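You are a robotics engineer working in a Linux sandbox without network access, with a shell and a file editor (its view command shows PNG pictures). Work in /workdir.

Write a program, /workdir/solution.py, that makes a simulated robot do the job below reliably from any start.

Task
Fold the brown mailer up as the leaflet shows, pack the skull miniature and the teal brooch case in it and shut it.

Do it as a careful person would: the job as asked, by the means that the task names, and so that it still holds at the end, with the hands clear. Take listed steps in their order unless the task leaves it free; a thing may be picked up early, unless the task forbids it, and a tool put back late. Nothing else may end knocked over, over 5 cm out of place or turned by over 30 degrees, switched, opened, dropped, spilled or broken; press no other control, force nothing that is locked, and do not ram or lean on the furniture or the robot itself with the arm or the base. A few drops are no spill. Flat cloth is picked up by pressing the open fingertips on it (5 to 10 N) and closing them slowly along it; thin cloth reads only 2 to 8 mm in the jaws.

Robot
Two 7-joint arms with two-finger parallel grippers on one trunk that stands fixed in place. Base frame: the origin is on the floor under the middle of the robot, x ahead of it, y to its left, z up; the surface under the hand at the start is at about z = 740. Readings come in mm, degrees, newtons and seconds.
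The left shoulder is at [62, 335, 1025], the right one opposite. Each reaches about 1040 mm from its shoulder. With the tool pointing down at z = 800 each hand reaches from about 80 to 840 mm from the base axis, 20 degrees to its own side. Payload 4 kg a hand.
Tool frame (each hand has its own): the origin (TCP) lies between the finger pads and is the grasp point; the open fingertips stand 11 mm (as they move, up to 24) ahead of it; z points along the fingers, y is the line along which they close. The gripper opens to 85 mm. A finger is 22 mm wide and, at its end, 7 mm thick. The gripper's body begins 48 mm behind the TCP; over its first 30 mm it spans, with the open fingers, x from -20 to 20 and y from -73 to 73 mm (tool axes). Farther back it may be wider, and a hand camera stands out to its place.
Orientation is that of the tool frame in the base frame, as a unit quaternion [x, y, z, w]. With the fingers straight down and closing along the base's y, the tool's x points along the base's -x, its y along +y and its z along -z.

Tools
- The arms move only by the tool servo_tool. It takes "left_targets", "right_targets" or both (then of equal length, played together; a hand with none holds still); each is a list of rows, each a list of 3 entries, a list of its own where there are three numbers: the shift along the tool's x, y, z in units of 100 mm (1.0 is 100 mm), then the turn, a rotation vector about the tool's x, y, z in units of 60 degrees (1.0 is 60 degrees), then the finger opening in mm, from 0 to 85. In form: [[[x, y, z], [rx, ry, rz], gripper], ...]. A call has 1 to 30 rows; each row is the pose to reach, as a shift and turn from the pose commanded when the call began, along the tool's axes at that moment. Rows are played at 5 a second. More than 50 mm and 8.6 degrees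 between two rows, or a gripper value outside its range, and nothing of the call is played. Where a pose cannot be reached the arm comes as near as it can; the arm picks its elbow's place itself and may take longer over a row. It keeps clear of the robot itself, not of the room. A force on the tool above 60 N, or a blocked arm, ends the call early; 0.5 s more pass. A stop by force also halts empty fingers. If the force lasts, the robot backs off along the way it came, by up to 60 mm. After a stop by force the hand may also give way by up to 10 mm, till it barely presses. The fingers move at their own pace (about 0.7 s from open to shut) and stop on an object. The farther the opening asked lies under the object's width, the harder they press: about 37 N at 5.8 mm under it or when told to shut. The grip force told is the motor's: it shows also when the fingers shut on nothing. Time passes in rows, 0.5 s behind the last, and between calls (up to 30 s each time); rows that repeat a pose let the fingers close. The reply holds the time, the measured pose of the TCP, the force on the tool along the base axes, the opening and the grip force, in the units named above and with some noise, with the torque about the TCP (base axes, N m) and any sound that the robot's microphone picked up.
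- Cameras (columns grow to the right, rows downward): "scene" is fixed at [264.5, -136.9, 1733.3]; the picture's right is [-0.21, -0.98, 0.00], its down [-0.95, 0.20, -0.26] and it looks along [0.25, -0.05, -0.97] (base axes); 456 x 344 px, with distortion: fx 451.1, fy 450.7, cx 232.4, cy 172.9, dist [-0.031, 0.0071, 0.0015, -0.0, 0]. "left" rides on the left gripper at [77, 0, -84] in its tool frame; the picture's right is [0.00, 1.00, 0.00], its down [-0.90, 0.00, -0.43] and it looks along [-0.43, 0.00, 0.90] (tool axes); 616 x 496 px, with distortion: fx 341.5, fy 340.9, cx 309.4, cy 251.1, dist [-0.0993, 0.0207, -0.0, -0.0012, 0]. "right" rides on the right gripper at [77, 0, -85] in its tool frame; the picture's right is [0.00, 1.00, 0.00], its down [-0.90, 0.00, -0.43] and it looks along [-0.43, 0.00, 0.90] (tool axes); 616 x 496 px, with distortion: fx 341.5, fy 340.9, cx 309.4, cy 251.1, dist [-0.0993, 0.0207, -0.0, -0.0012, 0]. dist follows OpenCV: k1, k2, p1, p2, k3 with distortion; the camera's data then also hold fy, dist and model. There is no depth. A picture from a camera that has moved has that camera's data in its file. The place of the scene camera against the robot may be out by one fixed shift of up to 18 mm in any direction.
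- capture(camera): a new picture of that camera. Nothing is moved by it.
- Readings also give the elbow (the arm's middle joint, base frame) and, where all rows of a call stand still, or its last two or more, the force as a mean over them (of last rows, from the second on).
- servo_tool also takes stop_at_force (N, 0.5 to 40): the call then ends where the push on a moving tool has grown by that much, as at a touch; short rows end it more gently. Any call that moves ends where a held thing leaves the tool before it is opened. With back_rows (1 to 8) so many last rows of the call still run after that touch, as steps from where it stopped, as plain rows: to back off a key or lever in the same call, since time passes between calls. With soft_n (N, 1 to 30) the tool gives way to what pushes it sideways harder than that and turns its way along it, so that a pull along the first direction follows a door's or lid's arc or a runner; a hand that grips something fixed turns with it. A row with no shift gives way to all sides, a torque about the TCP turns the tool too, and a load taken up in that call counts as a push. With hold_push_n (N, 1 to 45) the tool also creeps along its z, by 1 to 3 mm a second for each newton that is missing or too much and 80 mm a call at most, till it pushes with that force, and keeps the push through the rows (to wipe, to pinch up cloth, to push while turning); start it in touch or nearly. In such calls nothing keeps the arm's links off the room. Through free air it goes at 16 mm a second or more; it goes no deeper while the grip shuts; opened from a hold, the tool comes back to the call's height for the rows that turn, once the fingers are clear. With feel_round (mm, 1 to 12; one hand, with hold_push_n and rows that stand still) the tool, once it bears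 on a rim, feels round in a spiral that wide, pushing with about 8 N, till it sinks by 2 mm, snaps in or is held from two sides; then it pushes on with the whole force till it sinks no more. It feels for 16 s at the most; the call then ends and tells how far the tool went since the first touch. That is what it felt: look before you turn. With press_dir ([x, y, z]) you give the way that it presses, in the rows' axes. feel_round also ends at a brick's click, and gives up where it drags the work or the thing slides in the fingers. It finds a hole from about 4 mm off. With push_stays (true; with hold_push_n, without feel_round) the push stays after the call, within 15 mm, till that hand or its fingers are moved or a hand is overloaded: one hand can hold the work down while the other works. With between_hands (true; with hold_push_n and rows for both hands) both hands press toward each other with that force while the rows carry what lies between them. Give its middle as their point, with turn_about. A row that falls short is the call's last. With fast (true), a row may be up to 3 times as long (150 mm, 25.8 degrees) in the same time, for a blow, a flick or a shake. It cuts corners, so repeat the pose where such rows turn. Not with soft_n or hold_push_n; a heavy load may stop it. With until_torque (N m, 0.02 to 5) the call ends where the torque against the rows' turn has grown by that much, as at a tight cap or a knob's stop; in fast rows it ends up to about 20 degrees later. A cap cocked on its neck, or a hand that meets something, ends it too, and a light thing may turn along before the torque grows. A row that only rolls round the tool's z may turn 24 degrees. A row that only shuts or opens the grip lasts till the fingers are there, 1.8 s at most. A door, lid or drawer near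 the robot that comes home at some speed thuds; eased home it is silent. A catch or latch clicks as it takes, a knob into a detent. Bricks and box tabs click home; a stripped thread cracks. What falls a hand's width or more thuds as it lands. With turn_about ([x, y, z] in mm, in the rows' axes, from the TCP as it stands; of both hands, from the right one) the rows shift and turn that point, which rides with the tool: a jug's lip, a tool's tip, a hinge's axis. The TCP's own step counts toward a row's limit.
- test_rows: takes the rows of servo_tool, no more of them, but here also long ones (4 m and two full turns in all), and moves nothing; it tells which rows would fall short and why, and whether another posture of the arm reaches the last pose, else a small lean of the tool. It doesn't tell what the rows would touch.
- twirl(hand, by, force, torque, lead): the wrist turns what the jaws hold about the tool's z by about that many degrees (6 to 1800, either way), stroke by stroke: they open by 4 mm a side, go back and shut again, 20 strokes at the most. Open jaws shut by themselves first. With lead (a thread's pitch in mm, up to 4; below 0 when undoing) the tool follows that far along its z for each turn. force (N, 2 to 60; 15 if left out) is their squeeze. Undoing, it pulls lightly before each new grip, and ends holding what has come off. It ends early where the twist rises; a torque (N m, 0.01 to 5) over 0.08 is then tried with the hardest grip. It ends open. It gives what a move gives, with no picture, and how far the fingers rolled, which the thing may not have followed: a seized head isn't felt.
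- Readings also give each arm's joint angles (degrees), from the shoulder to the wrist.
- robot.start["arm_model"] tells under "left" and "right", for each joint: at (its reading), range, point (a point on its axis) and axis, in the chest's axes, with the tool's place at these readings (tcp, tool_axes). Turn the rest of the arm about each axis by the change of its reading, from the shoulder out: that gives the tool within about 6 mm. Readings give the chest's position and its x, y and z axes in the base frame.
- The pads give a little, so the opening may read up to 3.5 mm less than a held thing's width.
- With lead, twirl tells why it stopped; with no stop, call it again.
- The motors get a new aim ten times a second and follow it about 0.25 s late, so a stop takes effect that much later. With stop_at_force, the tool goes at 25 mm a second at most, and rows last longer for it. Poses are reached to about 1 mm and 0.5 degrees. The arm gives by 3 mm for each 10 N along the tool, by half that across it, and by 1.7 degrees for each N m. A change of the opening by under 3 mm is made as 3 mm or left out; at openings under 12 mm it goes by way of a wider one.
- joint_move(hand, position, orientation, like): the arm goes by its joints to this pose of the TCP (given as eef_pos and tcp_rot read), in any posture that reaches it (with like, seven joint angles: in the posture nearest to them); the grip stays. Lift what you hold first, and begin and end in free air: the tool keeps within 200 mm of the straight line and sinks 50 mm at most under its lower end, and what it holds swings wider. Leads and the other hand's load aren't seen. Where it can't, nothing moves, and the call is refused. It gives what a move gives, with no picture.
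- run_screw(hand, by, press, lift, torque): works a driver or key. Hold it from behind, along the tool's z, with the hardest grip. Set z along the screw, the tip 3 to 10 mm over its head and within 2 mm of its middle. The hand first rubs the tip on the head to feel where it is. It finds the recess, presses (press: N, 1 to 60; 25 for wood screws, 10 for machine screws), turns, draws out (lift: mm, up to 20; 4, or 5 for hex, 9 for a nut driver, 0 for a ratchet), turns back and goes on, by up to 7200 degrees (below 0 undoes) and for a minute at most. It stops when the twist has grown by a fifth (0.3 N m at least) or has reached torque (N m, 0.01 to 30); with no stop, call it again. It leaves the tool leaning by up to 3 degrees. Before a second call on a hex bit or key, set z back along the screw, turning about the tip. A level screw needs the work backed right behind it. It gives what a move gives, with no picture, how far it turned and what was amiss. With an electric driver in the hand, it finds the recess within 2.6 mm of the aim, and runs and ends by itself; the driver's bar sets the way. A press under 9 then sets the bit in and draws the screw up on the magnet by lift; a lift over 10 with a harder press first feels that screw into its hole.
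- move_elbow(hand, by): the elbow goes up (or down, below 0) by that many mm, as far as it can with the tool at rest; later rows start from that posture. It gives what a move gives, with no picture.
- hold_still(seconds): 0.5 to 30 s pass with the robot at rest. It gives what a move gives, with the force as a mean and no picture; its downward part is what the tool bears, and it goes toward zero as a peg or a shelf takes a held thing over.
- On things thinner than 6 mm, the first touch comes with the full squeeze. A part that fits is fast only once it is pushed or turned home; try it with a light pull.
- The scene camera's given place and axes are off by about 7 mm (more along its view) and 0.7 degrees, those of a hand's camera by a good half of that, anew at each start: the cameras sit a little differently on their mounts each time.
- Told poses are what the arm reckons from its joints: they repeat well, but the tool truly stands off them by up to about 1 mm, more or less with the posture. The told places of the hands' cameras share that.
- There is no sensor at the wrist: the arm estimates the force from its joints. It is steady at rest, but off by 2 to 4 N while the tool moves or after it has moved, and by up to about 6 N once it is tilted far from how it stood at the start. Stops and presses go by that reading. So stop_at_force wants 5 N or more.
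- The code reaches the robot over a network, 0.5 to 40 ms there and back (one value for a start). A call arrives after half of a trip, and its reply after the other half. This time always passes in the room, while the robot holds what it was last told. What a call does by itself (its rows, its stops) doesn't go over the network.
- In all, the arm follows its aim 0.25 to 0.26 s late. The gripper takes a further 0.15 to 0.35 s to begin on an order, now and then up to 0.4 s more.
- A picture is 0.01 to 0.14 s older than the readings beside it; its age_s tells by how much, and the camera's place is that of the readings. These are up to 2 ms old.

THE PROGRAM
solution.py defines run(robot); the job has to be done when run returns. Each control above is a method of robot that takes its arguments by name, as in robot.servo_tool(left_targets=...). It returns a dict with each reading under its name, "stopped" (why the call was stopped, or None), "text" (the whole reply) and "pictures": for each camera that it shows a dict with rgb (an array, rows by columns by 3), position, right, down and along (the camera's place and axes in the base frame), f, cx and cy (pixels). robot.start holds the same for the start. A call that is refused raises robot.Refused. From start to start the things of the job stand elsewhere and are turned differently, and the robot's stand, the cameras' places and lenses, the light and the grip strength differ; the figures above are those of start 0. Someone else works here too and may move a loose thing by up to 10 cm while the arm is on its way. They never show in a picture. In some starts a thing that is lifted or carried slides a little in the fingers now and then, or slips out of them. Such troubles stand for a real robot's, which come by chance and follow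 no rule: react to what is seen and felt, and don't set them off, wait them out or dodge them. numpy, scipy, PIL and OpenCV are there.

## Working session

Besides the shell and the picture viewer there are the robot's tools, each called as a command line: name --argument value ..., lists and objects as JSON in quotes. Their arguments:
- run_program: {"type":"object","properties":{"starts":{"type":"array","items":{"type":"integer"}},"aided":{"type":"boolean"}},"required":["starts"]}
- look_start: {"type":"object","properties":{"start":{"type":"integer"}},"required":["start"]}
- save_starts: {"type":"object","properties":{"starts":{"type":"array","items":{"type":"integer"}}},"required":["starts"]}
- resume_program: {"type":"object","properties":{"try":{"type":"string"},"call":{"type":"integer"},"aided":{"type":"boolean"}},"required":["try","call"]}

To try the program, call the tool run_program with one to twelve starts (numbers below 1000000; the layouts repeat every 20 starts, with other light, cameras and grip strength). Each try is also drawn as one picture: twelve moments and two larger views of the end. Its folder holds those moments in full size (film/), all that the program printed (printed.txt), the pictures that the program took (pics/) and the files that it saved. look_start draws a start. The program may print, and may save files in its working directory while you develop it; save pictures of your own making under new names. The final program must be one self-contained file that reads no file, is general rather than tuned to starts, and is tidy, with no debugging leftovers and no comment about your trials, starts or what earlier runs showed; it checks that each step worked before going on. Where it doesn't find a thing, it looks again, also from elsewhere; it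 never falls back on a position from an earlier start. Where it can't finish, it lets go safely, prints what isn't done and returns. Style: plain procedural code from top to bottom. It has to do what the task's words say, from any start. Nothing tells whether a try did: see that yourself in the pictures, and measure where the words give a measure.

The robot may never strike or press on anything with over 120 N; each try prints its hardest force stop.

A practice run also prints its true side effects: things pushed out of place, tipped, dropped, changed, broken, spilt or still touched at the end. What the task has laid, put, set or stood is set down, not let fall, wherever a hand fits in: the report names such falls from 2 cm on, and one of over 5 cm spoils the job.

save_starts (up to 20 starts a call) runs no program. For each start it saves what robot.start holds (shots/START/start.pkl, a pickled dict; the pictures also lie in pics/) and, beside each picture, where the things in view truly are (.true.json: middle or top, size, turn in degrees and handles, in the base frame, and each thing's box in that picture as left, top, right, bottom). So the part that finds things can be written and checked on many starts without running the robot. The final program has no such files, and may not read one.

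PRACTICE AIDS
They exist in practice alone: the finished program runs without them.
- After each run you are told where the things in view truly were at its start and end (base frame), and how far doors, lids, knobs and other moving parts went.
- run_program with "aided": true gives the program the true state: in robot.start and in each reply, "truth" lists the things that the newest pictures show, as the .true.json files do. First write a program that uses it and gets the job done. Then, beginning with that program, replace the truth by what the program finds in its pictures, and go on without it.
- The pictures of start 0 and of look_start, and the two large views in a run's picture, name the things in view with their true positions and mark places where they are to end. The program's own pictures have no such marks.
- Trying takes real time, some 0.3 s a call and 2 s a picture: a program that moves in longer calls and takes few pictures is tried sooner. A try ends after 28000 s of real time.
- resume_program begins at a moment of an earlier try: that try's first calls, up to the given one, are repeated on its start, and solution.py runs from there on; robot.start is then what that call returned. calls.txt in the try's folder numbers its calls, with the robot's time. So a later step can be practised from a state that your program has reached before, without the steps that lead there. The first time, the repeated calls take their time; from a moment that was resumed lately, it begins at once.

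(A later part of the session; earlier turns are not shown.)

```bash
cd /workdir; wc -l src/*.py; cat src/4_job.py
```

```text
  339 src/1_motion.py
  247 src/2_vision.py
   44 src/2b_items.py
  347 src/3_steps.py
  351 src/4_job.py
 1328 total


# ---------------------------------------------------------------- looking

def look(h, pose):
    if step_count(S.aim[h], pose, 1, 1) > 1:
        approach(h, [pose])
    return analyse(h, S.robot.capture(camera=h)['pictures'][h])


def look_pose(h, shift):
    """Beside and above the mailer, with the camera about where it is already."""
    s = SIDE[h]
    v, tilt, camera = (-35, -10, V) if S.aim[h][1][0, 0] > 0.5 else (10, 0, -V)
    point = np.array([140 * s, v, 240]) + np.multiply(shift, (s, 1, 1))
    return easiest(h, [hand(point, lean(20 * s, tilt), turn(UP, roll) @ camera, 85) for roll in (0, 20, -20)])


def inspect(hands, *creases):
    """Find the mailer's place anew, and tell how far these creases are folded."""
    views = []
    for shift in ((0, 0, 0), (10, -40, 50), (50, 20, 30)):
        views += [look(h, look_pose(h, shift)) for h in hands]
        if locate(views, creases):
            return np.array([S.angles[name] for name in creases])
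    raise Trouble('the mailer is not to be seen')


def survey():
    """Look at the flat blank from all round. That also tells how the cameras sit on the hands."""
    for _ in range(3):
        views = []
        for h, s in SIDE.items():
            poses = [hand((0, 0, 240), lean(0, -25), V, 85), hand((60 * s, 50, 200), lean(15 * s, -5), V, 85),
                     hand((0, 10, 220), -UP, -s * U, 85), hand((60 * s, 0, 150), -UP, -V, 85),
                     hand((110 * s, 20, 240), lean(20 * s, 0), -V, 85)]
            approach(h, poses)
            views += [look(h, pose) for pose in poses]
            if h == 'left':
                withdraw(h)
        guess = search(views[::3], np.arange(-180, 180, 5), 500)
        place, agreeing = fit_outline(views, guess, PANELS, calibrate=True)
        if agreeing > 400:
            set_frame(*place[:2], wrap(place[2]))
            measure_table(views)
            return True
        S.mount = {h: np.zeros(6) for h in SIDE}
        set_frame(S.place[0], np.clip(guess[1], -150, 150), SQUARE)
        withdraw('right')
    return False


def find_items(names):
    """Look over the table on the right until these items are found. Returns the views."""
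    views, S.items = [], {}
    for x, y in ((0, -230), (10, -350), (-40, -120), (50, -420), (0, 60)):
        poses = [(np.array([S.edge + 120 + x, S.lane + y - 3 * tilt, S.table + 290]),
                  turn(UP, SQUARE + roll) @ tool_axes(lean(tilt, 0), -V), 85)
                 for roll in (0, 25, -25, 50, -50) for tilt in (-12, 12)]
        views.append(look('right', easiest('right', poses)))
        if len(views) > 1:
            for name in set(names) - set(S.items):
                place = find_item(views, name, (S.edge + 130, S.lane + y), 260)
                if place is not None:
                    S.items[name] = place
            if len(S.items) == len(names):
                return views
    raise Trouble('not found: the ' + ', the '.join(set(names) - set(S.items)))


# ---------------------------------------------------------------- handling the items

def item_pose(name, place, w, opening, tilt=0):
    """The right hand across an item's width, with its fingertips w over the table."""
    axes = turn(UP, place[2]) @ turn(V, tilt) @ tool_axes(lean(0, -10), -V)
    return np.r_[place[:2], S.table + w] - axes[:, 2] * tip_length(ITEMS[name].width), axes, opening


def grip_place(name):
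    """The item's place with a turn that is easy for the wrist and leaves room for the fingers."""
    def ease(yaw):
        fingers = place[:2] + np.outer((1, -1), (-sin(yaw), cos(yaw))) * (ITEMS[name].width / 2 + 15)
        room = [np.linalg.norm(fingers - other[:2], axis=1).min() for key, other in S.items.items() if key != name]
        return min(room + [65]) - abs(yaw - SQUARE) / 10

    place = S.items[name]
    yaws = SQUARE + np.unique(wrap(place[2] - SQUARE + np.array([0, ITEMS[name].period % 180]), 180))
    return np.r_[place[:2], max(yaws, key=ease)]


def holds(name):
    return abs(S.reply['right_opening'] - ITEMS[name].width) < 5 and S.aim['right'][2] == 0


def pick_up(name, onward):
    """Take an item, looking at it again on the way down. False if it is gone or not gripped."""
    width, place = ITEMS[name].width, grip_place(name)
    approach('right', [item_pose(name, place, w, 85) for w in (110, 7, 35)] + onward)
    for w, least in ((110, 0.5), (50, 0.3)):
        move({'right': [item_pose(name, place, w, 85)]})
        found = find_item([look('right', S.aim['right'])], name, place[:2], 20, least)
        if found is None:
            return False
        place = np.r_[found[:2], place[2] + wrap(found[2] - place[2], ITEMS[name].period)]
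    move({'right': [item_pose(name, place, 28, width + 22)]})
    if not move({'right': [item_pose(name, place, 7, width + 22)]}, stop_at_force=10):
        jaws('right', 0)
    if not holds(name):
        jaws('right', 85)
    move({'right': [item_pose(name, place, 32, S.aim['right'][2])]})
    return holds(name)


def set_down(name, pose, gap):
    """Lower the held item until it touches or reaches this pose, and draw the fingers off it."""
    move({'right': [pose]}, mm=3, stop_at_force=12)
    jaws('right', ITEMS[name].width + gap)
    position, axes, opening = S.aim['right']
    move({'right': [(position - 30 * axes[:, 2], axes, opening)]}, mm=20)


def parking_spot(name, views):
    """The nearest roomy place on the table that is out of the way of the folding."""
    points = map_points(4)
    room = 4 * cv2.distanceTransform(cv2.medianBlur(free_table(views), 7), cv2.DIST_L2, 5)
    for key, other in S.items.items():
        distance = np.linalg.norm(points[..., :2] - other[:2], axis=2)
        room = np.minimum(room, distance - 45) if key != name else np.where(distance < 45, np.maximum(room, 30), room)
    x, beyond = points[..., 0] - S.edge, S.lane - points[..., 1]
    score = np.minimum(room, 70) - 0.1 * beyond - 0.02 * np.abs(x - 110) - 1e3 * ((np.abs(x - 115) > 55) | (beyond < 345))
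    return np.r_[points[np.unravel_index(score.argmax(), score.shape)][:2], SQUARE]


def clear_the_way():
    """Put aside any item that lies where the blank or the right hand will come."""
    for _ in range(8):
        views = find_items(ITEMS)
        name = max(S.items, key=lambda key: S.items[key][1])
        if S.items[name][1] < S.lane - 310:
            return True
        spot = parking_spot(name, views)
        way = [item_pose(name, spot, w, 0) for w in (32, 14, 7)]
        if pick_up(name, way):
            move({'right': way[:2]})
            if holds(name):
                set_down(name, way[2], 22)
    raise Trouble('the items are in the way')


def look_inside(names):
    """Which of these items lie in the mailer, with their places in its frame."""
    inside = {}
    for u in (20, -10, 50):
        view = look('right', hand((u, -10, 160), lean(u / 4, -5), -V, 85))
        for height, least in ((CARD + ITEM_HEIGHT, 0.7), (CARD + 2 * ITEM_HEIGHT, 1.1)):
            for name in set(names) - set(inside):
                place = find_item([view], name, S.place[:2], 55, least, height)
                if place is not None:
                    inside[name] = S.axes.T @ np.r_[place[:2] - S.place[:2], 0]
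        if len(inside) == len(names):
            break
    return inside


def pack(name):
    def over(u, w, tilt):
        return item_pose(name, np.r_[to_base((u, 3, 0))[:2], S.place[2]], w, 0, tilt)

    berth = ITEMS[name].berth
    for other in S.packed.values():
        berth = np.copysign(berth, -other[0])
    tilt = -12 * np.sign(berth)
    way = [over(190, 32, 0), over(150, 88, 0), over(berth / 2, 88, tilt), over(berth, 45, tilt), over(berth, 26, tilt)]
    find_items([key for key in ITEMS if key not in S.packed])
    if not pick_up(name, way):
        return False
    move({'right': way[:3]})
    if holds(name):
        move({'right': way[3:]}, mm=20)
        set_down(name, over(berth, 15, tilt), 7)
        move({'right': [shifted(way[2], 12 * UP, S.aim['right'][2])]}, mm=20)
    S.packed.update(look_inside([name]))
    return name in S.packed


# ---------------------------------------------------------------- the steps, each with its check

def expect(**folds):
    """Say how the creases should now stand; the pictures are read with that in mind."""
    for ending, angle in folds.items():
        S.angles.update({name: angle for name in PANELS if name.endswith(ending.replace('_', ' '))})


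def bring_to_edge():
    goal = np.array([S.edge + 46, S.lane, SQUARE])
    for _ in range(8):
        if (np.abs(wrap(S.place - goal)) < (12, 15, 4)).all():
            return True
        slide_blank(*plan_slide(goal))
        withdraw('right')
        inspect(['left'])
    return False


def fold_back_wall():
    if S.angles['back wall'] < 20:
        if not bring_to_edge():
            return False
        start_back_wall()
        expect(back_wall=39)
    hold_flap()
    if inspect(['left'], 'back wall')[0] < 20:
        raise Trouble('the back wall stayed flat')
    crease_back_wall()
    expect(back_wall=91, back_ear=-39)
    return inspect(['left'], 'back wall')[0] > 75


def fold_front_wall():
    crease_front_wall()
    expect(front_wall=89, front_ear=-30)
    return inspect(['right', 'left'], 'front wall', 'back wall')[0] > 72


def draw_from_edge():
    goal = np.array([S.edge + 92, S.lane, SQUARE])
    push_back(goal)
    inspect(['left'])
    return (np.abs(wrap(S.place - goal)) < (15, 25, 6)).all()


def tuck_ears(h):
    if h == 'right':
        release_front()
        clear_the_way()
        inspect([h])
    hold_front(OTHER[h])
    fold_ears(h)
    expect(back_wall=81, **{h + '_front_ear': 86, h + '_back_ear': 83})
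    return inspect([h], 'back wall', h + ' front ear', h + ' back ear')[1:].min() > 55


def stand_back_wall():
    hold_front('left')
    raise_back_wall('right')
    expect(back_wall=90)
    return inspect(['right'], 'back wall')[0] > 83


def lock_side(h):
    hold_front(OTHER[h])
    roll_side(h, creased=S.angles[h + ' wall top'] > 0)
    expect(**{h + '_outer_wall': 90, h + '_wall_top': 94, h + '_inner_wall': 85})
    clicked = seat_tab(h)
    if h == 'left':
        release_front()
    wall = inspect(['left', 'right'] if h == 'left' else [h], h + ' outer wall')[0]
    return clicked and wall > 78


def bend_lid_flaps():
    hold_front('left')
    crease_wing('right')
    release_front()
    crease_tuck_flap('left')
    crease_wing('left')
    release_wing('right')
    release_wing('left')
    expect(wing=102, tuck_flap=48)
    _, flap, *wings = inspect(['left', 'right'], 'lid', 'tuck flap', 'left wing', 'right wing')
    return flap > 25 and min(wings) > 80


def shut():
    hold_side('right')
    inspect(['left'])
    shut_lid('left')
    move({'right': [shifted(S.aim['right'], (20, 0, 40))]})
    expect(lid=90, tuck_flap=88)
    lid, flap = inspect(['left', 'right'], 'lid', 'tuck flap')
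    return lid > 85 and flap > 70


def let_go():
    """Open both hands a little and take them off the work."""
    for h in SIDE:
        try:
            for name in filter(holds, ITEMS if h == 'right' else ()):
                set_down(name, shifted(S.aim[h], (S.table + 7 - fingertips(h)[2]) * UP), 7)
            jaws(h, min(85, S.reply[h + '_opening'] + 20))
            position, axes, opening = S.aim[h]
            move({h: [(position - 60 * axes[:, 2], axes, opening)]}, mm=20, loosely=True)
            withdraw(h)
        except (Trouble, S.robot.Refused) as trouble:
            print(f'The {h} hand is not clear: {trouble}')
    S.holder = None


def attempt(step, arguments, tries):
    """Do a step until it is seen to have worked."""
    for _ in range(tries):
        try:
            if step(*arguments):
                return True
        except (Trouble, S.robot.Refused) as trouble:
            print(f'Trouble: {trouble}')
            let_go()
            try:
                inspect(['left'])
            except (Trouble, S.robot.Refused):
                pass
    return False


def begin(robot):
    start = robot.start
    S.robot, S.reply, S.clicks, S.holder = robot, start, 0, None
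    S.table, S.edge, S.lane, S.headroom = 740.0, None, 30.0, 130
    S.chest = np.array(start['chest position'], float)
    S.arms = {h: {key: np.array(start['arm_model'][h][key], float)
                  for key in ('axis', 'point', 'at', 'range', 'tcp', 'tool_axes')} for h in SIDE}
    S.aim = {h: (None, None, min(85, start[h + '_opening'])) for h in SIDE}
    S.aim = {h: measured(h) for h in SIDE}
    S.mount, S.tints = {h: np.zeros(6) for h in SIDE}, {h: [] for h in SIDE}
    S.angles, S.items, S.packed = dict.fromkeys(PANELS, 0), {}, {}
    set_frame(540, S.lane, SQUARE)


STEPS = [('find the mailer', survey, (), 1),
         ('make room for the mailer', clear_the_way, (), 2),
         ('fold the back wall', fold_back_wall, (), 3),
         ('fold the front wall', fold_front_wall, (), 3),
         ('draw the mailer from the edge', draw_from_edge, (), 3),
         ('fold the left ears', tuck_ears, ('left',), 3),
         ('fold the right ears', tuck_ears, ('right',), 3),
         ('stand the back wall upright', stand_back_wall, (), 3),
         ('lock the right side', lock_side, ('right',), 3),
         ('lock the left side', lock_side, ('left',), 3),
         *((f'pack the {name}', pack, (name,), 6) for name in ITEMS),
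         ('bend the flaps of the lid', bend_lid_flaps, (), 3),
         ('shut the lid', shut, (), 3)]


def run(robot):
    begin(robot)
    for i, (_, step, arguments, tries) in enumerate(STEPS):
        if not attempt(step, arguments, tries):
            let_go()
            print('Not done: ' + ', '.join(what for what, *_ in STEPS[i:]) + '.')
            return
    print('The mailer is folded, packed and shut.')
```

```bash
cd /workdir; cat src/2b_items.py; cat src/1_motion.py
```

```text
# ---------------------------------------------------------------- seeing the items

ITEM_HEIGHT = 17
ITEMS = {'teal brooch case': SimpleNamespace(width=45, length=45, period=90, berth=-33),
         'skull miniature': SimpleNamespace(width=50, length=75, period=180, berth=31)}


def match_item(view, name, middle, yaw, reach, step, height):
    """Best fit of an item's top, so turned: a light rectangle with a red heart or a brown skull."""
    def mean(layer, size):
        return cv2.blur(layer, tuple(2 * int(mm / step / 2) + 1 for mm in size[::-1]))

    ticks = np.arange(-reach - 60, reach + 60, step)
    local = np.dstack([*np.meshgrid(ticks, ticks, indexing='ij'), np.full((len(ticks),) * 2, height)])
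    grid = placed((*middle, yaw), local)
    pixels = project(view, grid)
    light, warm, red = (sample(layer, pixels, -3) for layer in (view.light, view.warm, view.red))
    size, sides = np.array([ITEMS[name].width, ITEMS[name].length]), []
    for axis, rise in enumerate(np.gradient(cv2.GaussianBlur(light, (0, 0), 1 / step), step)):
        edge = mean(rise / (np.abs(rise) + 0.04), 0.85 * size * (np.arange(2) != axis))
        sides += [s * np.roll(edge, s * round(size[axis] / 2 / step), axis) for s in (1, -1)]
    emblem = mean(light, size - 4) - mean(light, size * 0.45)
    if name == 'teal brooch case':
        likeness = ramp(mean(red, size * 0.4) - mean(red, size - 4), 0, 0.25)
    else:
        likeness = ramp(emblem, 0, 0.2) * ramp(mean(warm, size - 4), -0.1, 0.2) * ramp(mean(red, size * 0.4), 0.3, 0.2)
    score = (np.mean(sides, 0) + np.min(sides, 0)) * likeness * (np.abs(local[..., :2]).max(2) <= reach)
    cell = np.unravel_index(score.argmax(), score.shape)
    return score[cell], np.r_[grid[cell][:2], yaw]


def find_item(views, name, middle, reach, least=0.75, height=ITEM_HEIGHT):
    """An item's place (x, y, turn of its short side) near a point, or None."""
    def best(view, middle, yaws, reach, step):
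        return max((match_item(view, name, middle, yaw, reach, step, height) for yaw in yaws), key=lambda m: m[0])

    fits = []
    for view in views:
        _, place = best(view, middle, np.arange(0, ITEMS[name].period, 6), reach, 2.5)
        fits.append(best(view, place[:2], place[2] + np.arange(-5, 6), 4, 0.5))
    score, place = max(fits, key=lambda fit: fit[0])
    return place if score > least else None
"""Fold the brown mailer, pack the skull miniature and the brooch case in it and shut it.

Lengths are in mm and angles in degrees. The mailer's own frame has its origin under the middle of
the floor panel, u to the right, v toward the lid and w up. A pose is (TCP, tool axes, opening) in
the base frame.
"""
import re
from itertools import takewhile
from types import SimpleNamespace

import cv2
import numpy as np
from numpy import interp
from numpy.lib.stride_tricks import sliding_window_view
from scipy.optimize import least_squares
from scipy.spatial.transform import Rotation

U, V, UP = np.eye(3)
SIDE = {'left': -1, 'right': 1}
OTHER = {'left': 'right', 'right': 'left'}
SQUARE = -90.0      # turn of the mailer with its front wall toward the robot
WRIST = 310.0       # from the TCP back to the wrist joint
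CARD = 2.8          # thickness of the card
DEPTH = 51.5        # from the middle of the floor to the front and back creases

S = SimpleNamespace()


class Trouble(Exception):
    """A step did not work."""


# ---------------------------------------------------------------- geometry

def unit(vector):
    vector = np.array(vector, float)
    return vector / np.linalg.norm(vector)


def sin(angle):
    return np.sin(np.radians(angle))


def cos(angle):
    return np.cos(np.radians(angle))


def wrap(angle, period=360):
    return (angle + period / 2) % period - period / 2


def span(first, last, step):
    return np.linspace(first, last, int(abs(last - first) / step) + 2)


def turn(axis, angle):
    x, y, z = axis
    cross = np.array([[0, -z, y], [z, 0, -x], [-y, x, 0]])
    return np.eye(3) + sin(angle) * cross + (1 - cos(angle)) * cross @ cross


def set_frame(x, y, yaw):
    """Say where the mailer's frame lies."""
    S.place = np.array([x, y, yaw], float)
    S.origin = np.array([x, y, S.table])
    S.axes = turn(UP, yaw)


def to_base(point):
    return S.origin + S.axes @ np.array(point, float)


def lean(du, dv):
    """Direction of the fingers when the hand leans toward u and v by these angles."""
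    return unit([-np.tan(np.radians(du)), -np.tan(np.radians(dv)), -1])


def tool_axes(z, camera):
    y = unit(np.cross(z, camera))
    return np.column_stack([np.cross(y, unit(z)), y, unit(z)])


def tip_length(opening):
    """How far the fingertips stand ahead of the TCP."""
    return np.sqrt(57.5 ** 2 - (37 - (85.4 - opening) / 2) ** 2) - 33


def hand(point, z, camera, opening=0, offset=(0, 0, 0)):
    """Pose with the middle of the fingertips (plus an offset in tool axes) at a point."""
    axes = S.axes @ tool_axes(z, camera)
    return to_base(point) - axes @ (np.array(offset) + tip_length(opening) * UP), axes, opening


def leading(point, z, camera, toward):
    """Pose with the edge of the shut fingertips that faces `toward` at a point."""
    way = tool_axes(z, camera).T @ toward
    offset = 11 * np.sign(way[0]) * U if abs(way[0]) > abs(way[1]) else 7 * np.sign(way[1]) * V
    return hand(point, z, camera, 0, offset)


def against(point, normal, z, camera):
    """Pose whose shut fingertips lie against a plane, on the side of its normal."""
    way = np.abs(tool_axes(z, camera).T @ normal)
    return hand(point + normal * (11 * way[0] + 7 * way[1]), z, camera)


def shifted(pose, by, opening=None):
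    return pose[0] + S.axes @ np.array(by, float), pose[1], pose[2] if opening is None else opening


def turned(pose, point, axis, angle):
    rotation, middle = turn(S.axes @ axis, angle), to_base(point)
    return middle + rotation @ (pose[0] - middle), rotation @ pose[1], pose[2]


def step_count(a, b, mm, degrees):
    angle = np.degrees(Rotation.from_matrix(a[1].T @ b[1]).magnitude())
    return max(1, int(np.ceil(max(np.linalg.norm(b[0] - a[0]) / mm, angle / degrees))))


def steps_between(a, b, count):
    twist = Rotation.from_matrix(a[1].T @ b[1]).as_rotvec()
    return [(a[0] + (b[0] - a[0]) * f, a[1] @ Rotation.from_rotvec(twist * f).as_matrix(),
             a[2] + (b[2] - a[2]) * f) for f in np.arange(1, count + 1) / count]


# ---------------------------------------------------------------- moving the arms

def measured(h):
    axes = Rotation.from_quat(S.reply[h + '_tcp_rot']).as_matrix()
    return np.array(S.reply[h + '_eef_pos'], float), axes, S.aim[h][2]


def fingertips(h):
    position, axes, _ = measured(h)
    return position + axes[:, 2] * tip_length(min(85, S.reply[h + '_opening']))


def play(rows, options):
    """One servo call. Keeps track of the commanded poses and of the clicks heard."""
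    targets = {}
    for h, poses in rows.items():
        start, axes, _ = S.aim[h]
        targets[h + '_targets'] = [
            [(axes.T @ (p - start) / 100).tolist(),
             (Rotation.from_matrix(axes.T @ r).as_rotvec(degrees=True) / 60).tolist(),
             float(np.clip(g, 0, 85))] for p, r, g in poses]
    S.reply = S.robot.servo_tool(**targets, **options)
    S.clicks += bool(re.search(r'heard:.*click', S.reply['text']))
    astray = 'hold_push_n' in options or 'out of reach' in S.reply['text']
    for h in SIDE:
        if h in rows:
            S.aim[h] = rows[h][-1]
        if S.reply['stopped'] or (astray and h in rows):
            S.aim[h] = measured(h)


def move(ways, mm=40, degrees=8, loosely=False, **options):
    """Lead one or both hands through their waypoints. True if a touch that was asked for ended it."""
    last, rows = dict(S.aim), {h: [] for h in ways}
    for i in range(max(map(len, ways.values()))):
        goal = {h: way[min(i, len(way) - 1)] for h, way in ways.items()}
        count = max(step_count(last[h], goal[h], mm, degrees) for h in ways)
        for h in ways:
            rows[h] += steps_between(last[h], goal[h], count)
        last = goal
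    total, done = len(rows[next(iter(ways))]), 0
    while done < total:
        end = done + 1
        while end < min(total, done + 30) and all(
                Rotation.from_matrix(S.aim[h][1].T @ rows[h][end][1]).magnitude() < 2.8 for h in ways):
            end += 1
        play({h: rows[h][done:end] for h in ways}, options)
        stopped = str(S.reply['stopped'] or '')
        if 'held thing' in stopped:
            row = re.search(r'row (\d+)', S.reply['text'])
            done += max(0, int(row.group(1)) - 2) if row else 0
            return move({h: rows[h][done:] for h in ways}, mm, degrees, loosely, **options)
        if 'out of reach' in S.reply['text']:
            if loosely:
                return False
            raise Trouble('a pose is out of reach')
        if stopped and 'stop_at_force' in options:
            return True
        if stopped:
            raise Trouble('the arm was stopped: ' + stopped)
        done = end
    return False


def jaws(h, opening):
    move({h: [(*S.aim[h][:2], opening)] * 2})


def pressing_down(h, force):
    return dict(hold_push_n=force, press_dir=(S.aim[h][1].T @ -UP).tolist())


def hold_down(h, pose, force):
    """Feel down to what lies at the height of this pose, and keep pressing on it."""
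    move({h: [shifted(pose, 7 * UP)]}, mm=25)
    if not move({h: [shifted(pose, -8 * UP)]}, mm=2, stop_at_force=6):
        raise Trouble('the fingers found nothing to press on')
    move({h: [S.aim[h]] * 5}, push_stays=True, **pressing_down(h, force))
    if measured(h)[0][2] > pose[0][2] + 8:
        raise Trouble('the card does not lie flat under the fingers')


# ---------------------------------------------------------------- choosing the arm's posture

def forward(arm, joints):
    """Tool place, tool axes, and each joint's axis and point."""
    rotation, shift = np.eye(3), S.chest
    axes, points = np.empty((7, 3)), np.empty((7, 3))
    for i in range(7):
        axes[i], points[i] = rotation @ arm['axis'][i], rotation @ arm['point'][i] + shift
        rotation = rotation @ turn(unit(arm['axis'][i]), joints[i] - arm['at'][i])
        shift = points[i] - rotation @ arm['point'][i]
    return rotation @ arm['tcp'] + shift, rotation @ arm['tool_axes'].T, axes, points


def inverse(arm, pose, joints, swivel=None):
    """Joint angles near the given ones that reach a pose, and the elbow's place; else None."""
    for _ in range(25 if swivel is None else 60):
        position, rotation, axes, points = forward(arm, joints)
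        error = np.r_[(pose[0] - position) / 300, Rotation.from_matrix(pose[1] @ rotation.T).as_rotvec()]
        jacobian = np.vstack([np.cross(axes, position - points).T / 300, axes.T])
        if swivel is not None:
            jacobian = np.vstack([jacobian, np.eye(7)[2]])
            error = np.r_[error, np.radians(swivel - joints[2])]
        if error @ error < 1e-4:
            return joints, points[3]
        damped = jacobian @ jacobian.T + 1e-3 * np.eye(len(error))
        change = np.degrees(jacobian.T @ np.linalg.solve(damped, error))
        joints = joints + change * min(1, 25 / np.abs(change).max())
    return None


def merit(h, joints, path):
    """How well the arm follows a path from these joint angles: 20 is best, under 0 it fails."""
    arm, last = S.arms[h], path[0]
    limit = min(-400, S.lane - 470) if h == 'right' else -np.inf
    worst = 20
    for a, b in zip(path, path[1:]):
        for pose in steps_between(a, b, step_count(a, b, 25, 7)):
            if step_count(last, pose, 20, 6) == 1:
                continue
            last, found = pose, inverse(arm, pose, joints)
            if found is None:
                return -np.inf
            joints, elbow = found
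            room = np.minimum(joints - arm['range'][:, 0], arm['range'][:, 1] - joints).min()
            worst = min(worst, room, 12 + (elbow[1] - limit) / 3, 12 + (560 - elbow[1]) / 5,
                        12 + (elbow[2] - 1130) / 5, 12 + (np.hypot(*elbow[:2]) - 130) / 6)
    return worst


def postures(h, pose):
    """The different sets of joint angles, elbow up, that reach a pose."""
    found = []
    for swivel in (-45, -30, -15, 0, 15, 30, 45):
        for wrist in ((0, 60), (90, 60), (-90, 60), (0, -60)):
            result = inverse(S.arms[h], pose, np.array([20., 45, swivel, 85, *wrist, 0]), swivel)
            if result is not None:
                joints = wrap(result[0])
                if joints[1] > 0 and all(np.abs(joints - other).max() > 3 for other in found):
                    found.append(joints)
    return found


def raised(pose):
    """The pose, lifted over everything that stands at the work."""
    return np.r_[pose[0][:2], max(pose[0][2], S.table + S.headroom)], pose[1], pose[2]


def waiting_pose(h, axes, opening):
    """The hand, so turned, high up on its own side of the work."""
    wrist = np.array([450, S.lane - SIDE[h] * 290, S.table + 560])
    return wrist + WRIST * axes[:, 2], axes, opening


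def withdraw(h):
    """Take a free hand up and out to its own side, as far as the arm goes with ease."""
    here, (place, axes, opening) = raised(S.aim[h]), waiting_pose(h, *S.aim[h][1:])
    if np.linalg.norm(place - S.aim[h][0]) > 5:
        joints = np.array(S.reply[h + '_joint angles'])
        goals = [(place + f * (here[0] - place) * (1, 1, 0), axes, opening) for f in (0, 0.25, 0.5, 0.75)]
        goal = max(goals, key=lambda g: min(3, merit(h, joints, [S.aim[h], here, g])))
        move({h: [here, goal]}, mm=48, loosely=True)


def easiest(h, poses):
    """The first of these poses that the arm reaches with ease as it stands, else the least hard."""
    joints = np.array(S.reply[h + '_joint angles'])
    return max(poses, key=lambda pose: min(13, merit(h, joints, [S.aim[h], raised(S.aim[h]), raised(pose), pose])))


def approach(h, path):
    """Bring a free hand to a path's start, from above, in a posture that can follow all of it."""
    now, above = np.array(S.reply[h + '_joint angles']), raised(path[0])
    here = raised(S.aim[h])
    routes = [[here, above]]
    if step_count(here, above, np.inf, 100) > 1:
        routes += [[here, (here[0], turn(UP, roll) @ here[1], here[2]), above] for roll in (110, -110)]
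    direct, route = max(((merit(h, now, [S.aim[h]] + r + path), r) for r in routes), key=lambda m: m[0])
    if direct < 12:
        waiting = waiting_pose(h, above[1], S.aim[h][2])
        choices = [(min(15, merit(h, q, [waiting, above] + path)) - 0.012 * np.abs(q - now).max(), q)
                   for q in postures(h, waiting)]
        best, posture = max(choices, key=lambda m: m[0], default=(-np.inf, None))
        if max(best, direct) < -10:
            raise Trouble('the arm has no posture for the next step')
        if best > direct + 2:
            withdraw(h)
            change_posture(h, waiting, posture)
            route = [above]
    move({h: route + path[:1]}, mm=48)


def change_posture(h, pose, joints):
    """Go to other joint angles in stages so short that the elbow has no reason to swing out."""
    now = np.array(S.reply[h + '_joint angles'])
    stages = np.linspace(now, joints, int(np.abs(joints - now)[:6].max() / 65) + 2)[1:-1]
    stages[:, 5] = np.copysign(np.maximum(np.abs(stages[:, 5]), 15), stages[:, 5])
    for goal, like in [(forward(S.arms[h], q), q) for q in stages] + [(pose, joints)]:
        for _ in range(3):
            try:
                S.reply = S.robot.joint_move(hand=h, position=goal[0].tolist(), like=like.tolist(),
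                                             orientation=Rotation.from_matrix(goal[1]).as_quat().tolist())
            except S.robot.Refused:
                continue
            S.aim[h] = measured(h)
            if 'held thing' not in str(S.reply['stopped']):
                break
        if S.reply['stopped']:
            break
    if step_count(S.aim[h], pose, 5, 3) > 1:
        raise Trouble('the arm did not reach its posture')
    S.aim[h] = pose
```

```bash
cd /workdir; cat src/3_steps.py
```

```text
# ---------------------------------------------------------------- folding

def plan_slide(goal):
    """The next stretch of the flat blank's way, and the two notches (u, v) that steer it."""
    def about_middle(place, sign):
        return np.r_[place[:2] + sign * (turn(UP, place[2]) @ (52 * V))[:2], place[2]]

    def spread(pair, place):
        return abs((turn(UP, place[2]) @ np.r_[np.subtract(*pair), 0])[1])

    first = about_middle(S.place, 1)
    way = about_middle(goal, 1) - first
    way[2] = wrap(way[2])
    if abs(way[2]) < 3 + min(7, abs(way[0]) / 4):
        pairs = [[(u, np.copysign(52.5, -way[0])) for u in (-125.5, 125.5)]]
    else:
        s = np.sign(way[2])
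        pairs = [[(-125.5 * s, 52.5), (125.5 * s, -52.5)], [(67 * s, 208.9), (-125.5 * s, -52.5)]]
        way[0] += interp(abs(way[2]), [25, 50, 60], [0, 30, -25])
        way[2] = np.clip(way[2], -50, 50)
        way[:2] *= min(1, 1.2 * abs(way[2]) / max(1, np.linalg.norm(way[:2])))
    count = int(np.abs(way / (15, 15, 5)).max()) + 2
    route = [about_middle(place, -1) for place in np.linspace(first, first + way, count)]
    pair = max(pairs, key=lambda p: min(230, *(spread(p, place) for place in route)) - 500 * (spread(p, S.place) < 130))
    return list(takewhile(lambda place: spread(pair, place) > 130, route)), pair


def slide_blank(route, notches):
    """Steer the blank over the table between two fingertips set in its notches."""
    def in_notch(place, notch, camera, gap=0.0):
        axes = turn(UP, place[2])
        point = np.r_[place[:2], S.table] + axes @ (*notch, 0)
        tool = tool_axes([interp(point[0], [680, 740], [0, 0.14]), 0, -1], camera)
        for normal, extra in (*zip((axes[:, :2] * np.sign(notch)).T, (gap, gap)), (UP, 0)):
            point = point + normal * (np.abs(tool.T @ normal) @ (11, 7, 0) + extra)
        return point - tool[:, 2] * tip_length(0), tool, 0

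    ways = {}
    notches = sorted(notches, key=lambda notch: in_notch(route[0], notch, U)[0][1])
    for h, notch in zip(('right', 'left'), notches):
        camera = -SIDE[h] * U
        beside = in_notch(route[0], notch, camera, 6)
        way = [beside] + [in_notch(place, notch, camera) for place in route]
        approach(h, [shifted(beside, 25 * UP)] + way)
        move({h: [shifted(beside, 5 * UP)]})
        height = -0.5
        if move({h: [shifted(beside, -5 * UP)]}, mm=2, stop_at_force=6):
            height = np.clip(measured(h)[0][2] - beside[0][2] - 0.5, -1.5, 0.5)
        away = in_notch(route[-1], notch, camera, 4)
        ways[h] = [shifted(pose, height * UP) for pose in way] + [shifted(away, 3 * UP), shifted(away, 40 * UP)]
    move({h: way[:2] for h, way in ways.items()}, mm=4)
    move({h: way[2:] for h, way in ways.items()}, mm=10)
    set_frame(*route[-1][:2], wrap(route[-1][2]))


def on_wall(v, angle, u, r):
    """Point on the outer face of the front (v = -1) or back (v = 1) wall, r from its crease."""
    return np.array([u, v * (DEPTH + r * cos(angle) + 1.4 * sin(angle)),
                     1.4 + r * sin(angle) - 1.4 * cos(angle)])


def start_back_wall():
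    """Hold the back wall down and lift the rest of the blank by its overhanging front edge."""
    def under(angle, r, crease):
        point = on_wall(-1, angle, interp(angle, [10, 70], [30, 50]), r) + (DEPTH + crease) * V
        z = lean(interp(angle, [10, 70], [-20, 15]), interp(angle, [15, 80], [-46, -5]))
        return leading(point, z, -V, V)

    hold = hand((-40, 82, CARD), lean(-6, 20), V, 40)
    approach('left', [shifted(hold, 80 * UP), hold])
    hold_down('left', hold, 20)
    way_in = [under(30, 110, -DEPTH), under(-15, 80, -DEPTH), under(-22, 48, -DEPTH)]
    lift = [under(a, 146, DEPTH) for a in span(-1, 105, 5)]
    way_out = [under(a, 146, DEPTH) for a in span(105, 35, 9)] + [under(35, 200, DEPTH)]
    way_out.append(hand((170, -50, 190), lean(10, -10), -V))
    approach('right', way_in + lift + way_out)
    move({'right': way_in})
    move({'right': lift}, mm=14)
    move({'right': way_out}, mm=25)
    move({'left': [shifted(S.aim['left'], (0, 10, 40)), shifted(S.aim['left'], (-30, 0, 160))]}, mm=25)
    S.headroom = 250
    set_frame(*S.place + (15, -6, 0))


def hold_flap():
    """Tip the floor down on the table again by its right flap, and hold it there."""
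    z = lean(14, 0)
    tip = [hand((176, DEPTH - 60 * cos(a), CARD + 7 + 60 * sin(a)), z, U) for a in span(60, 0, 6)]
    hold = hand((176, 0, CARD), z, U, 54)
    approach('right', [shifted(tip[0], 40 * UP)] + tip + [hold])
    move({'right': tip}, mm=8)
    jaws('right', 54)
    hold_down('right', hold, 20)


def crease_back_wall():
    """Fold the back wall right over and press it, so that it springs back to upright."""
    def behind(angle):
        point = on_wall(1, angle, interp(angle, [105, 130], [-95, -10]), interp(angle, [105, 130], [113, 56]))
        return leading(point, lean(interp(angle, [95, 130], [-48, -4]), 0), V, -V)

    way_in = [hand((-190, 160, 70), lean(-48, 0), V), behind(20)]
    fold = [behind(a) for a in span(20, 145, 5)]
    approach('left', way_in + fold)
    move({'left': way_in})
    move({'left': fold}, mm=14)
    move({'left': [shifted(S.aim['left'], -10 * min(1, k / 14) * V) for k in range(1, 25)]},
         **pressing_down('left', 45))
    move({'left': [behind(a) for a in span(157, 85, 8)] + [hand((-190, 130, 130), lean(-48, 0), V)]}, mm=20)


def crease_front_wall():
    """The same for the front wall, which overhangs the table's edge."""
    def before(angle, r):
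        z = lean(interp(angle, [10, 90], [-15, 25]), interp(angle, [20, 80], [-45, -4]))
        return leading(on_wall(-1, angle, interp(angle, [20, 90], [35, 55]), r), z, -V, V)

    z = lean(0, -13)
    hold = hand((-55, 18, CARD), z, -V, 70)
    way_in = [hand((-55, -60, 70), z, -V, 70), hand((-55, 8, 45), z, -V, 70), shifted(hold, 35 * UP)]
    approach('left', way_in + [hold])
    move({'left': way_in})
    hold_down('left', hold, 25)
    way_in = [hand((100, -160, 150), lean(0, -10), -V), hand((35, -135, 30), lean(0, -30), -V),
              before(-15, 75), before(-20, 50)]
    fold = [before(a, interp(a, [90, 135], [49, 53])) for a in span(-20, 145, 7)]
    way_out = [before(a, 52) for a in (160, 140, 120, 100, 80)] + [before(80, 90), hand((190, -60, 170), -UP, -V)]
    approach('right', way_in + fold + way_out)
    move({'right': way_in})
    move({'right': fold}, mm=10)
    move({'right': [shifted(S.aim['right'], 9 * min(1, k / 12) * V) for k in range(1, 20)]},
         **pressing_down('right', 45))
    move({'right': way_out})
    move({'left': [shifted(S.aim['left'], (0, -22, 75)), shifted(S.aim['left'], (-110, -70, 130))]})


def front_grip(h, w, opening):
    return hand((50 * SIDE[h], -DEPTH, w), lean(12 * SIDE[h], 0), SIDE[h] * U, opening)


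def hold_front(h):
    """Pinch the front wall, to keep the mailer still for the other hand."""
    if S.holder == h:
        return
    release_front()
    way = [shifted(front_grip(h, 80, 36), (10 * SIDE[h], -4, 0)), front_grip(h, 25, 36)]
    approach(h, way)
    move({h: way})
    move({h: [front_grip(h, 25, 0)] * 4}, mm=6)
    S.holder = h


def release_front():
    h, S.holder = S.holder, None
    if h:
        jaws(h, 30)
        move({h: [shifted(S.aim[h], (8 * SIDE[h], 0, 60)), shifted(S.aim[h], (120 * SIDE[h], -20, 150))]})


def push_back(goal):
    """Carry the mailer by its front wall from the table's edge to where it is finished."""
    hold_front('right')
    move({'right': [front_grip('right', 28, 0)]})
    set_frame(*goal)
    move({'right': [front_grip('right', 28, 0), front_grip('right', 25, 0)]}, mm=15)


def ear_sweep(s, v):
    """Shut fingers take an ear from behind and fold it flat against its wall."""
    z = lean(55 * s, 9) if v > 0 else lean(35 * s, -6)
    path = [hand((101 * s, 105 * v, 24), z, -V), hand((101 * s, 92 * v, 24), z, -V)]
    for b in span(-12, 174, 10):
        if v > 0:
            z = lean(s * interp(b, [30, 70, 110], [55, 46, 28]), interp(b, [-12, 30, 70, 110], [9, 0, -15, -28]))
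            height = interp(b, [0, 60], [21, 17])
        else:
            z = lean(s * interp(b, [0, 60], [35, 22]), interp(b, [100, 160], [-6, 2]))
            height = 23
        along, outward = s * cos(b) * U - v * sin(b) * V, s * sin(b) * U + v * cos(b) * V
        crease = np.array([80 * s, DEPTH * v, 1.4 + height])
        path.append(against(crease + interp(b, [-12, 10, 60], [30, 35, 32]) * along + 1.4 * outward, outward, z, -V))
    return path


def fold_ears(h):
    s = SIDE[h]
    back, front = ear_sweep(s, 1), ear_sweep(s, -1)
    way_in = [shifted(back[0], (70 * s, -20, 110)), shifted(back[0], (45 * s, 0, 35)), back[0]]
    across = [shifted(back[-1], -28 * V), hand((42 * s, -2, 22), lean(22 * s, -20), -V),
              hand((60 * s, -25, 100), lean(22 * s, -15), -V), shifted(front[0], (20 * s, 0, 80)), front[0]]
    way_out = [shifted(front[-1], (-8 * s, 14, 0)), hand((42 * s, -16, 30), lean(15 * s, -4), -V),
               hand((50 * s, -25, 95), lean(15 * s, -6), -V), hand((170 * s, -40, 130), lean(25 * s, -6), -V)]
    approach(h, way_in + back + across + front + way_out)
    move({h: way_in})
    move({h: back}, mm=10)
    move({h: across})
    move({h: front}, mm=10)
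    move({h: way_out})


def raise_back_wall(h):
    """Push the back wall a little past upright, by the lid's wing."""
    s = SIDE[h]
    push = [against(on_wall(1, a, 92 * s, 113), sin(a) * V - cos(a) * UP, lean(52 * s, 15), -V)
            for a in span(68, 97, 5)]
    way_in = [shifted(push[0], (80 * s, 10, 0)), push[0]]
    approach(h, way_in + push)
    move({h: way_in})
    move({h: push}, mm=10)
    move({h: push[::-1] + way_in[:1]})


def roll_side(h, creased):
    """Raise a side wall and roll it over the ears. The other hand tips the mailer to let a finger under."""
    s, holder = SIDE[h], OTHER[h]

    def finger(which, point, tilt, opening, back=0):
        """Pose with the inner (1) or outer (-1) fingertip at a point (u, w)."""
        z = lean(s * tilt, 0)
        inward = np.sign(tool_axes(z, -V)[:, 1] @ (-s * U))
        return hand((s * point[0], -7, point[1]), z, -V, opening, which * inward * (opening / 2 + back) * V)

    def on_flap(crease, angle, r):
        return np.add(crease, (r * cos(angle) + 1.4 * sin(angle), r * sin(angle) - 1.4 * cos(angle)))

    if creased:
        up = [finger(-1, on_flap((83.2, 1.4), a, interp(a, [60, 88], [48, 55])), 55, 0) for a in span(20, 88, 5)]
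        over = [finger(-1, (85, w), tilt, opening)
                for w, tilt, opening in ((56, 55, 20), (53, 55, 40), (51, 50, 52), (49, 15, 52))]
    else:
        up = [finger(1, on_flap((83.2, 1.4 + interp(a, [0, 20], [10, 0])), a, 103), interp(a, [30, 88], [48, 25]), 0, 7)
              for a in span(5, 88, 5)]
        over = [finger(1, on_flap((83.2, 59.5), 90 + a, 45), interp(a, [0, 80], [25, 3]), interp(a, [0, 80], [0, 62]), 7)
                for a in span(7, 90, 7)]
    for a in span(6.6, 66, 7):
        point = on_flap((76.3, 59.5), 180 + a, interp(a, [0, 50], [38, 50]))
        over.append(finger(1, point, interp(a, [0, 45], [3, 0]), 84.6 + interp(a, [0, 45, 66], [16, 6, 1]) - point[0]))
    beside = shifted(up[0], (35 * s, 0, 4))
    approach(h, [shifted(beside, 60 * UP), beside] + up + over)

    level, pivot = S.aim[holder], 205 if h == 'right' else 85
    tipped = turned(level, (-s * pivot, 0, 0), V, -s * np.degrees(42 / (pivot + 200)))
    move({h: [beside], holder: [level if creased else shifted(tipped, -UP)]}, mm=15)
    move({h: [up[0]]}, mm=15)
    move({holder: [level]}, mm=8)
    move({h: up}, mm=12)
    move({h: over}, mm=8)


def seat_tab(h):
    """Squeeze the rolled wall shut, wipe its tab down into the slot and press it home. True if it clicked."""
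    def astride(u, w, opening):
        return hand((SIDE[h] * u, -7, w), -UP, -V, opening)

    clicks = S.clicks
    for w, grip in ((15, 7), (17, 5), (12, 7)):
        squeeze = [astride(84.6 - max(g, 9.7) / 2, w, g) for g in (24, 24, 20, 20, 16, 16, 12, 12, *[grip] * 5)]
        move({h: squeeze})
        move({h: [astride(79.8, 4, grip)] * 3}, mm=2)
        move({h: [astride(80, 7, 13)] * 3})
        if S.clicks > clicks:
            break
    move({h: [astride(80, 7, 34)] * 2 + [astride(80, 75, 34), astride(78, 72, 0)]})
    jaws(h, 0)
    move({h: [astride(78, 52, 0)]}, mm=2)
    move({h: [astride(78, 85, 0), shifted(astride(170, 120, 0), -23 * V)]})
    return S.clicks > clicks


# ---------------------------------------------------------------- shutting

def crease_wing(h):
    """Fold a wing against the lid; the jaws end shut on both."""
    s = SIDE[h]
    z = lean(72 * s, 0)
    forward_finger = np.sign(tool_axes(z, UP)[:, 1] @ -V)
    fold = []
    for b in span(-15, 165, 10):
        u = 71.5 + 37 * cos(b) + 1.4 * sin(b) + interp(b, [0, 60, 120, 160], [-6, 3, 3, 0])
        v = DEPTH - 37 * sin(b) + 1.4 * cos(b)
        opening = interp(b, [-15, 60], [30, 48]) if b < 90 else interp(b, [140, 165], [58, 55]) - v
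        offset = forward_finger * (opening / 2 + interp(b, [75, 105], [7, 0])) * V
        fold.append(hand((s * u, v, 119), z, UP, opening, offset))
    way_in = [shifted(fold[0], (90 * s, 15, 20)), shifted(fold[0], 12 * V), fold[0]]
    approach(h, way_in + fold)
    move({h: way_in})
    move({h: fold + [hand((36 * s, 50, 119), z, UP)] * 3}, mm=10)


def release_wing(h):
    s = SIDE[h]
    z = lean(72 * s, 0)
    move({h: [hand((40 * s, 42, 119), z, UP, 40), hand((85 * s, 38, 119), z, UP, 48)]}, mm=10)
    move({h: [hand((200 * s, 38, 160), z, UP, 48)]})


def crease_tuck_flap(h):
    s = SIDE[h]
    fold = []
    for a in span(-15, 112, 10):
        normal = cos(a) * V + sin(a) * UP
        point = np.array([25 * s, DEPTH - 35 * sin(a), 158.8 + 35 * cos(a)]) + 1.4 * normal
        fold.append(against(point, normal, lean(8 * s, 0), -V))
    way_in = [shifted(fold[0], (40 * s, -20, 70)), shifted(fold[0], (0, 10, 50)), fold[0]]
    way_out = [shifted(fold[-1], (0, -20, 20)), shifted(fold[-1], (30 * s, -35, 90))]
    approach(h, way_in + fold + way_out)
    move({h: way_in})
    move({h: fold}, mm=10)
    move({h: way_out})


def hold_side(h):
    """Press on top of a side wall from outside, clear of the lid's way."""
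    s = SIDE[h]
    hold = hand((82 * s, 0, 61), lean(80 * s, 0), UP, 60, -11 * U)
    approach(h, [shifted(hold, (90 * s, 0, 90)), hold])
    move({h: [shifted(hold, 35 * UP)]})
    hold_down(h, hold, 22)


def lid_points(lid, flap, on_lid, on_flap):
    """Points on the outside of the lid and of the tuck flap, so far from the crease between them."""
    along = [np.array([0, -sin(a), cos(a)]) for a in (lid, lid + flap)]
    outward = [np.array([0, cos(a), sin(a)]) for a in (lid, lid + flap)]
    crease = np.array([0, DEPTH, 59.4]) + 99.4 * along[0]
    return crease - on_lid * along[0] + 1.4 * outward[0], crease + on_flap * along[1] + 1.4 * outward[1]


def shut_lid(h):
    """With one finger on the lid and one on the tuck flap, bend the flap in and lower the lid."""
    camera = SIDE[h] * U
    lower = [hand(lid_points(a, interp(a, [0, 45], [62, 68]), 18, 35)[1] + 23 * V, -UP, camera, 46)
             for a in span(-10, 40, 5)]
    tuck = []
    for k in np.linspace(0, 1, 12):
        rear, front = lid_points(interp(k, [0, .5, .7, 1], [45, 51, 58, 72]), interp(k, [0, .5, .7, 1], [68, 112, 122, 110]),
                                 interp(k, [0, .5], [18, 28]), interp(k, [0, .5, 1], [35, 27, 24]))
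        tuck.append(hand((rear + front) / 2, np.cross(rear - front, U), camera, np.linalg.norm(rear - front)))
    for lid, opening, tilt in ((73, 45, 10), (75, 56, 0), (80, 56, 0), (85, 56, 0), (90, 56, 0), (93, 56, 0)):
        across = turn(U, tilt) @ V
        tuck.append(hand(lid_points(lid, 90, 26, 0)[0] - across * opening / 2, np.cross(across, U), camera, opening))
    approach(h, [shifted(lower[0], 30 * UP)] + lower + tuck)
    move({h: lower}, mm=8)
    move({h: tuck}, mm=4)
    move({h: [shifted(S.aim[h], 100 * UP)]})
```

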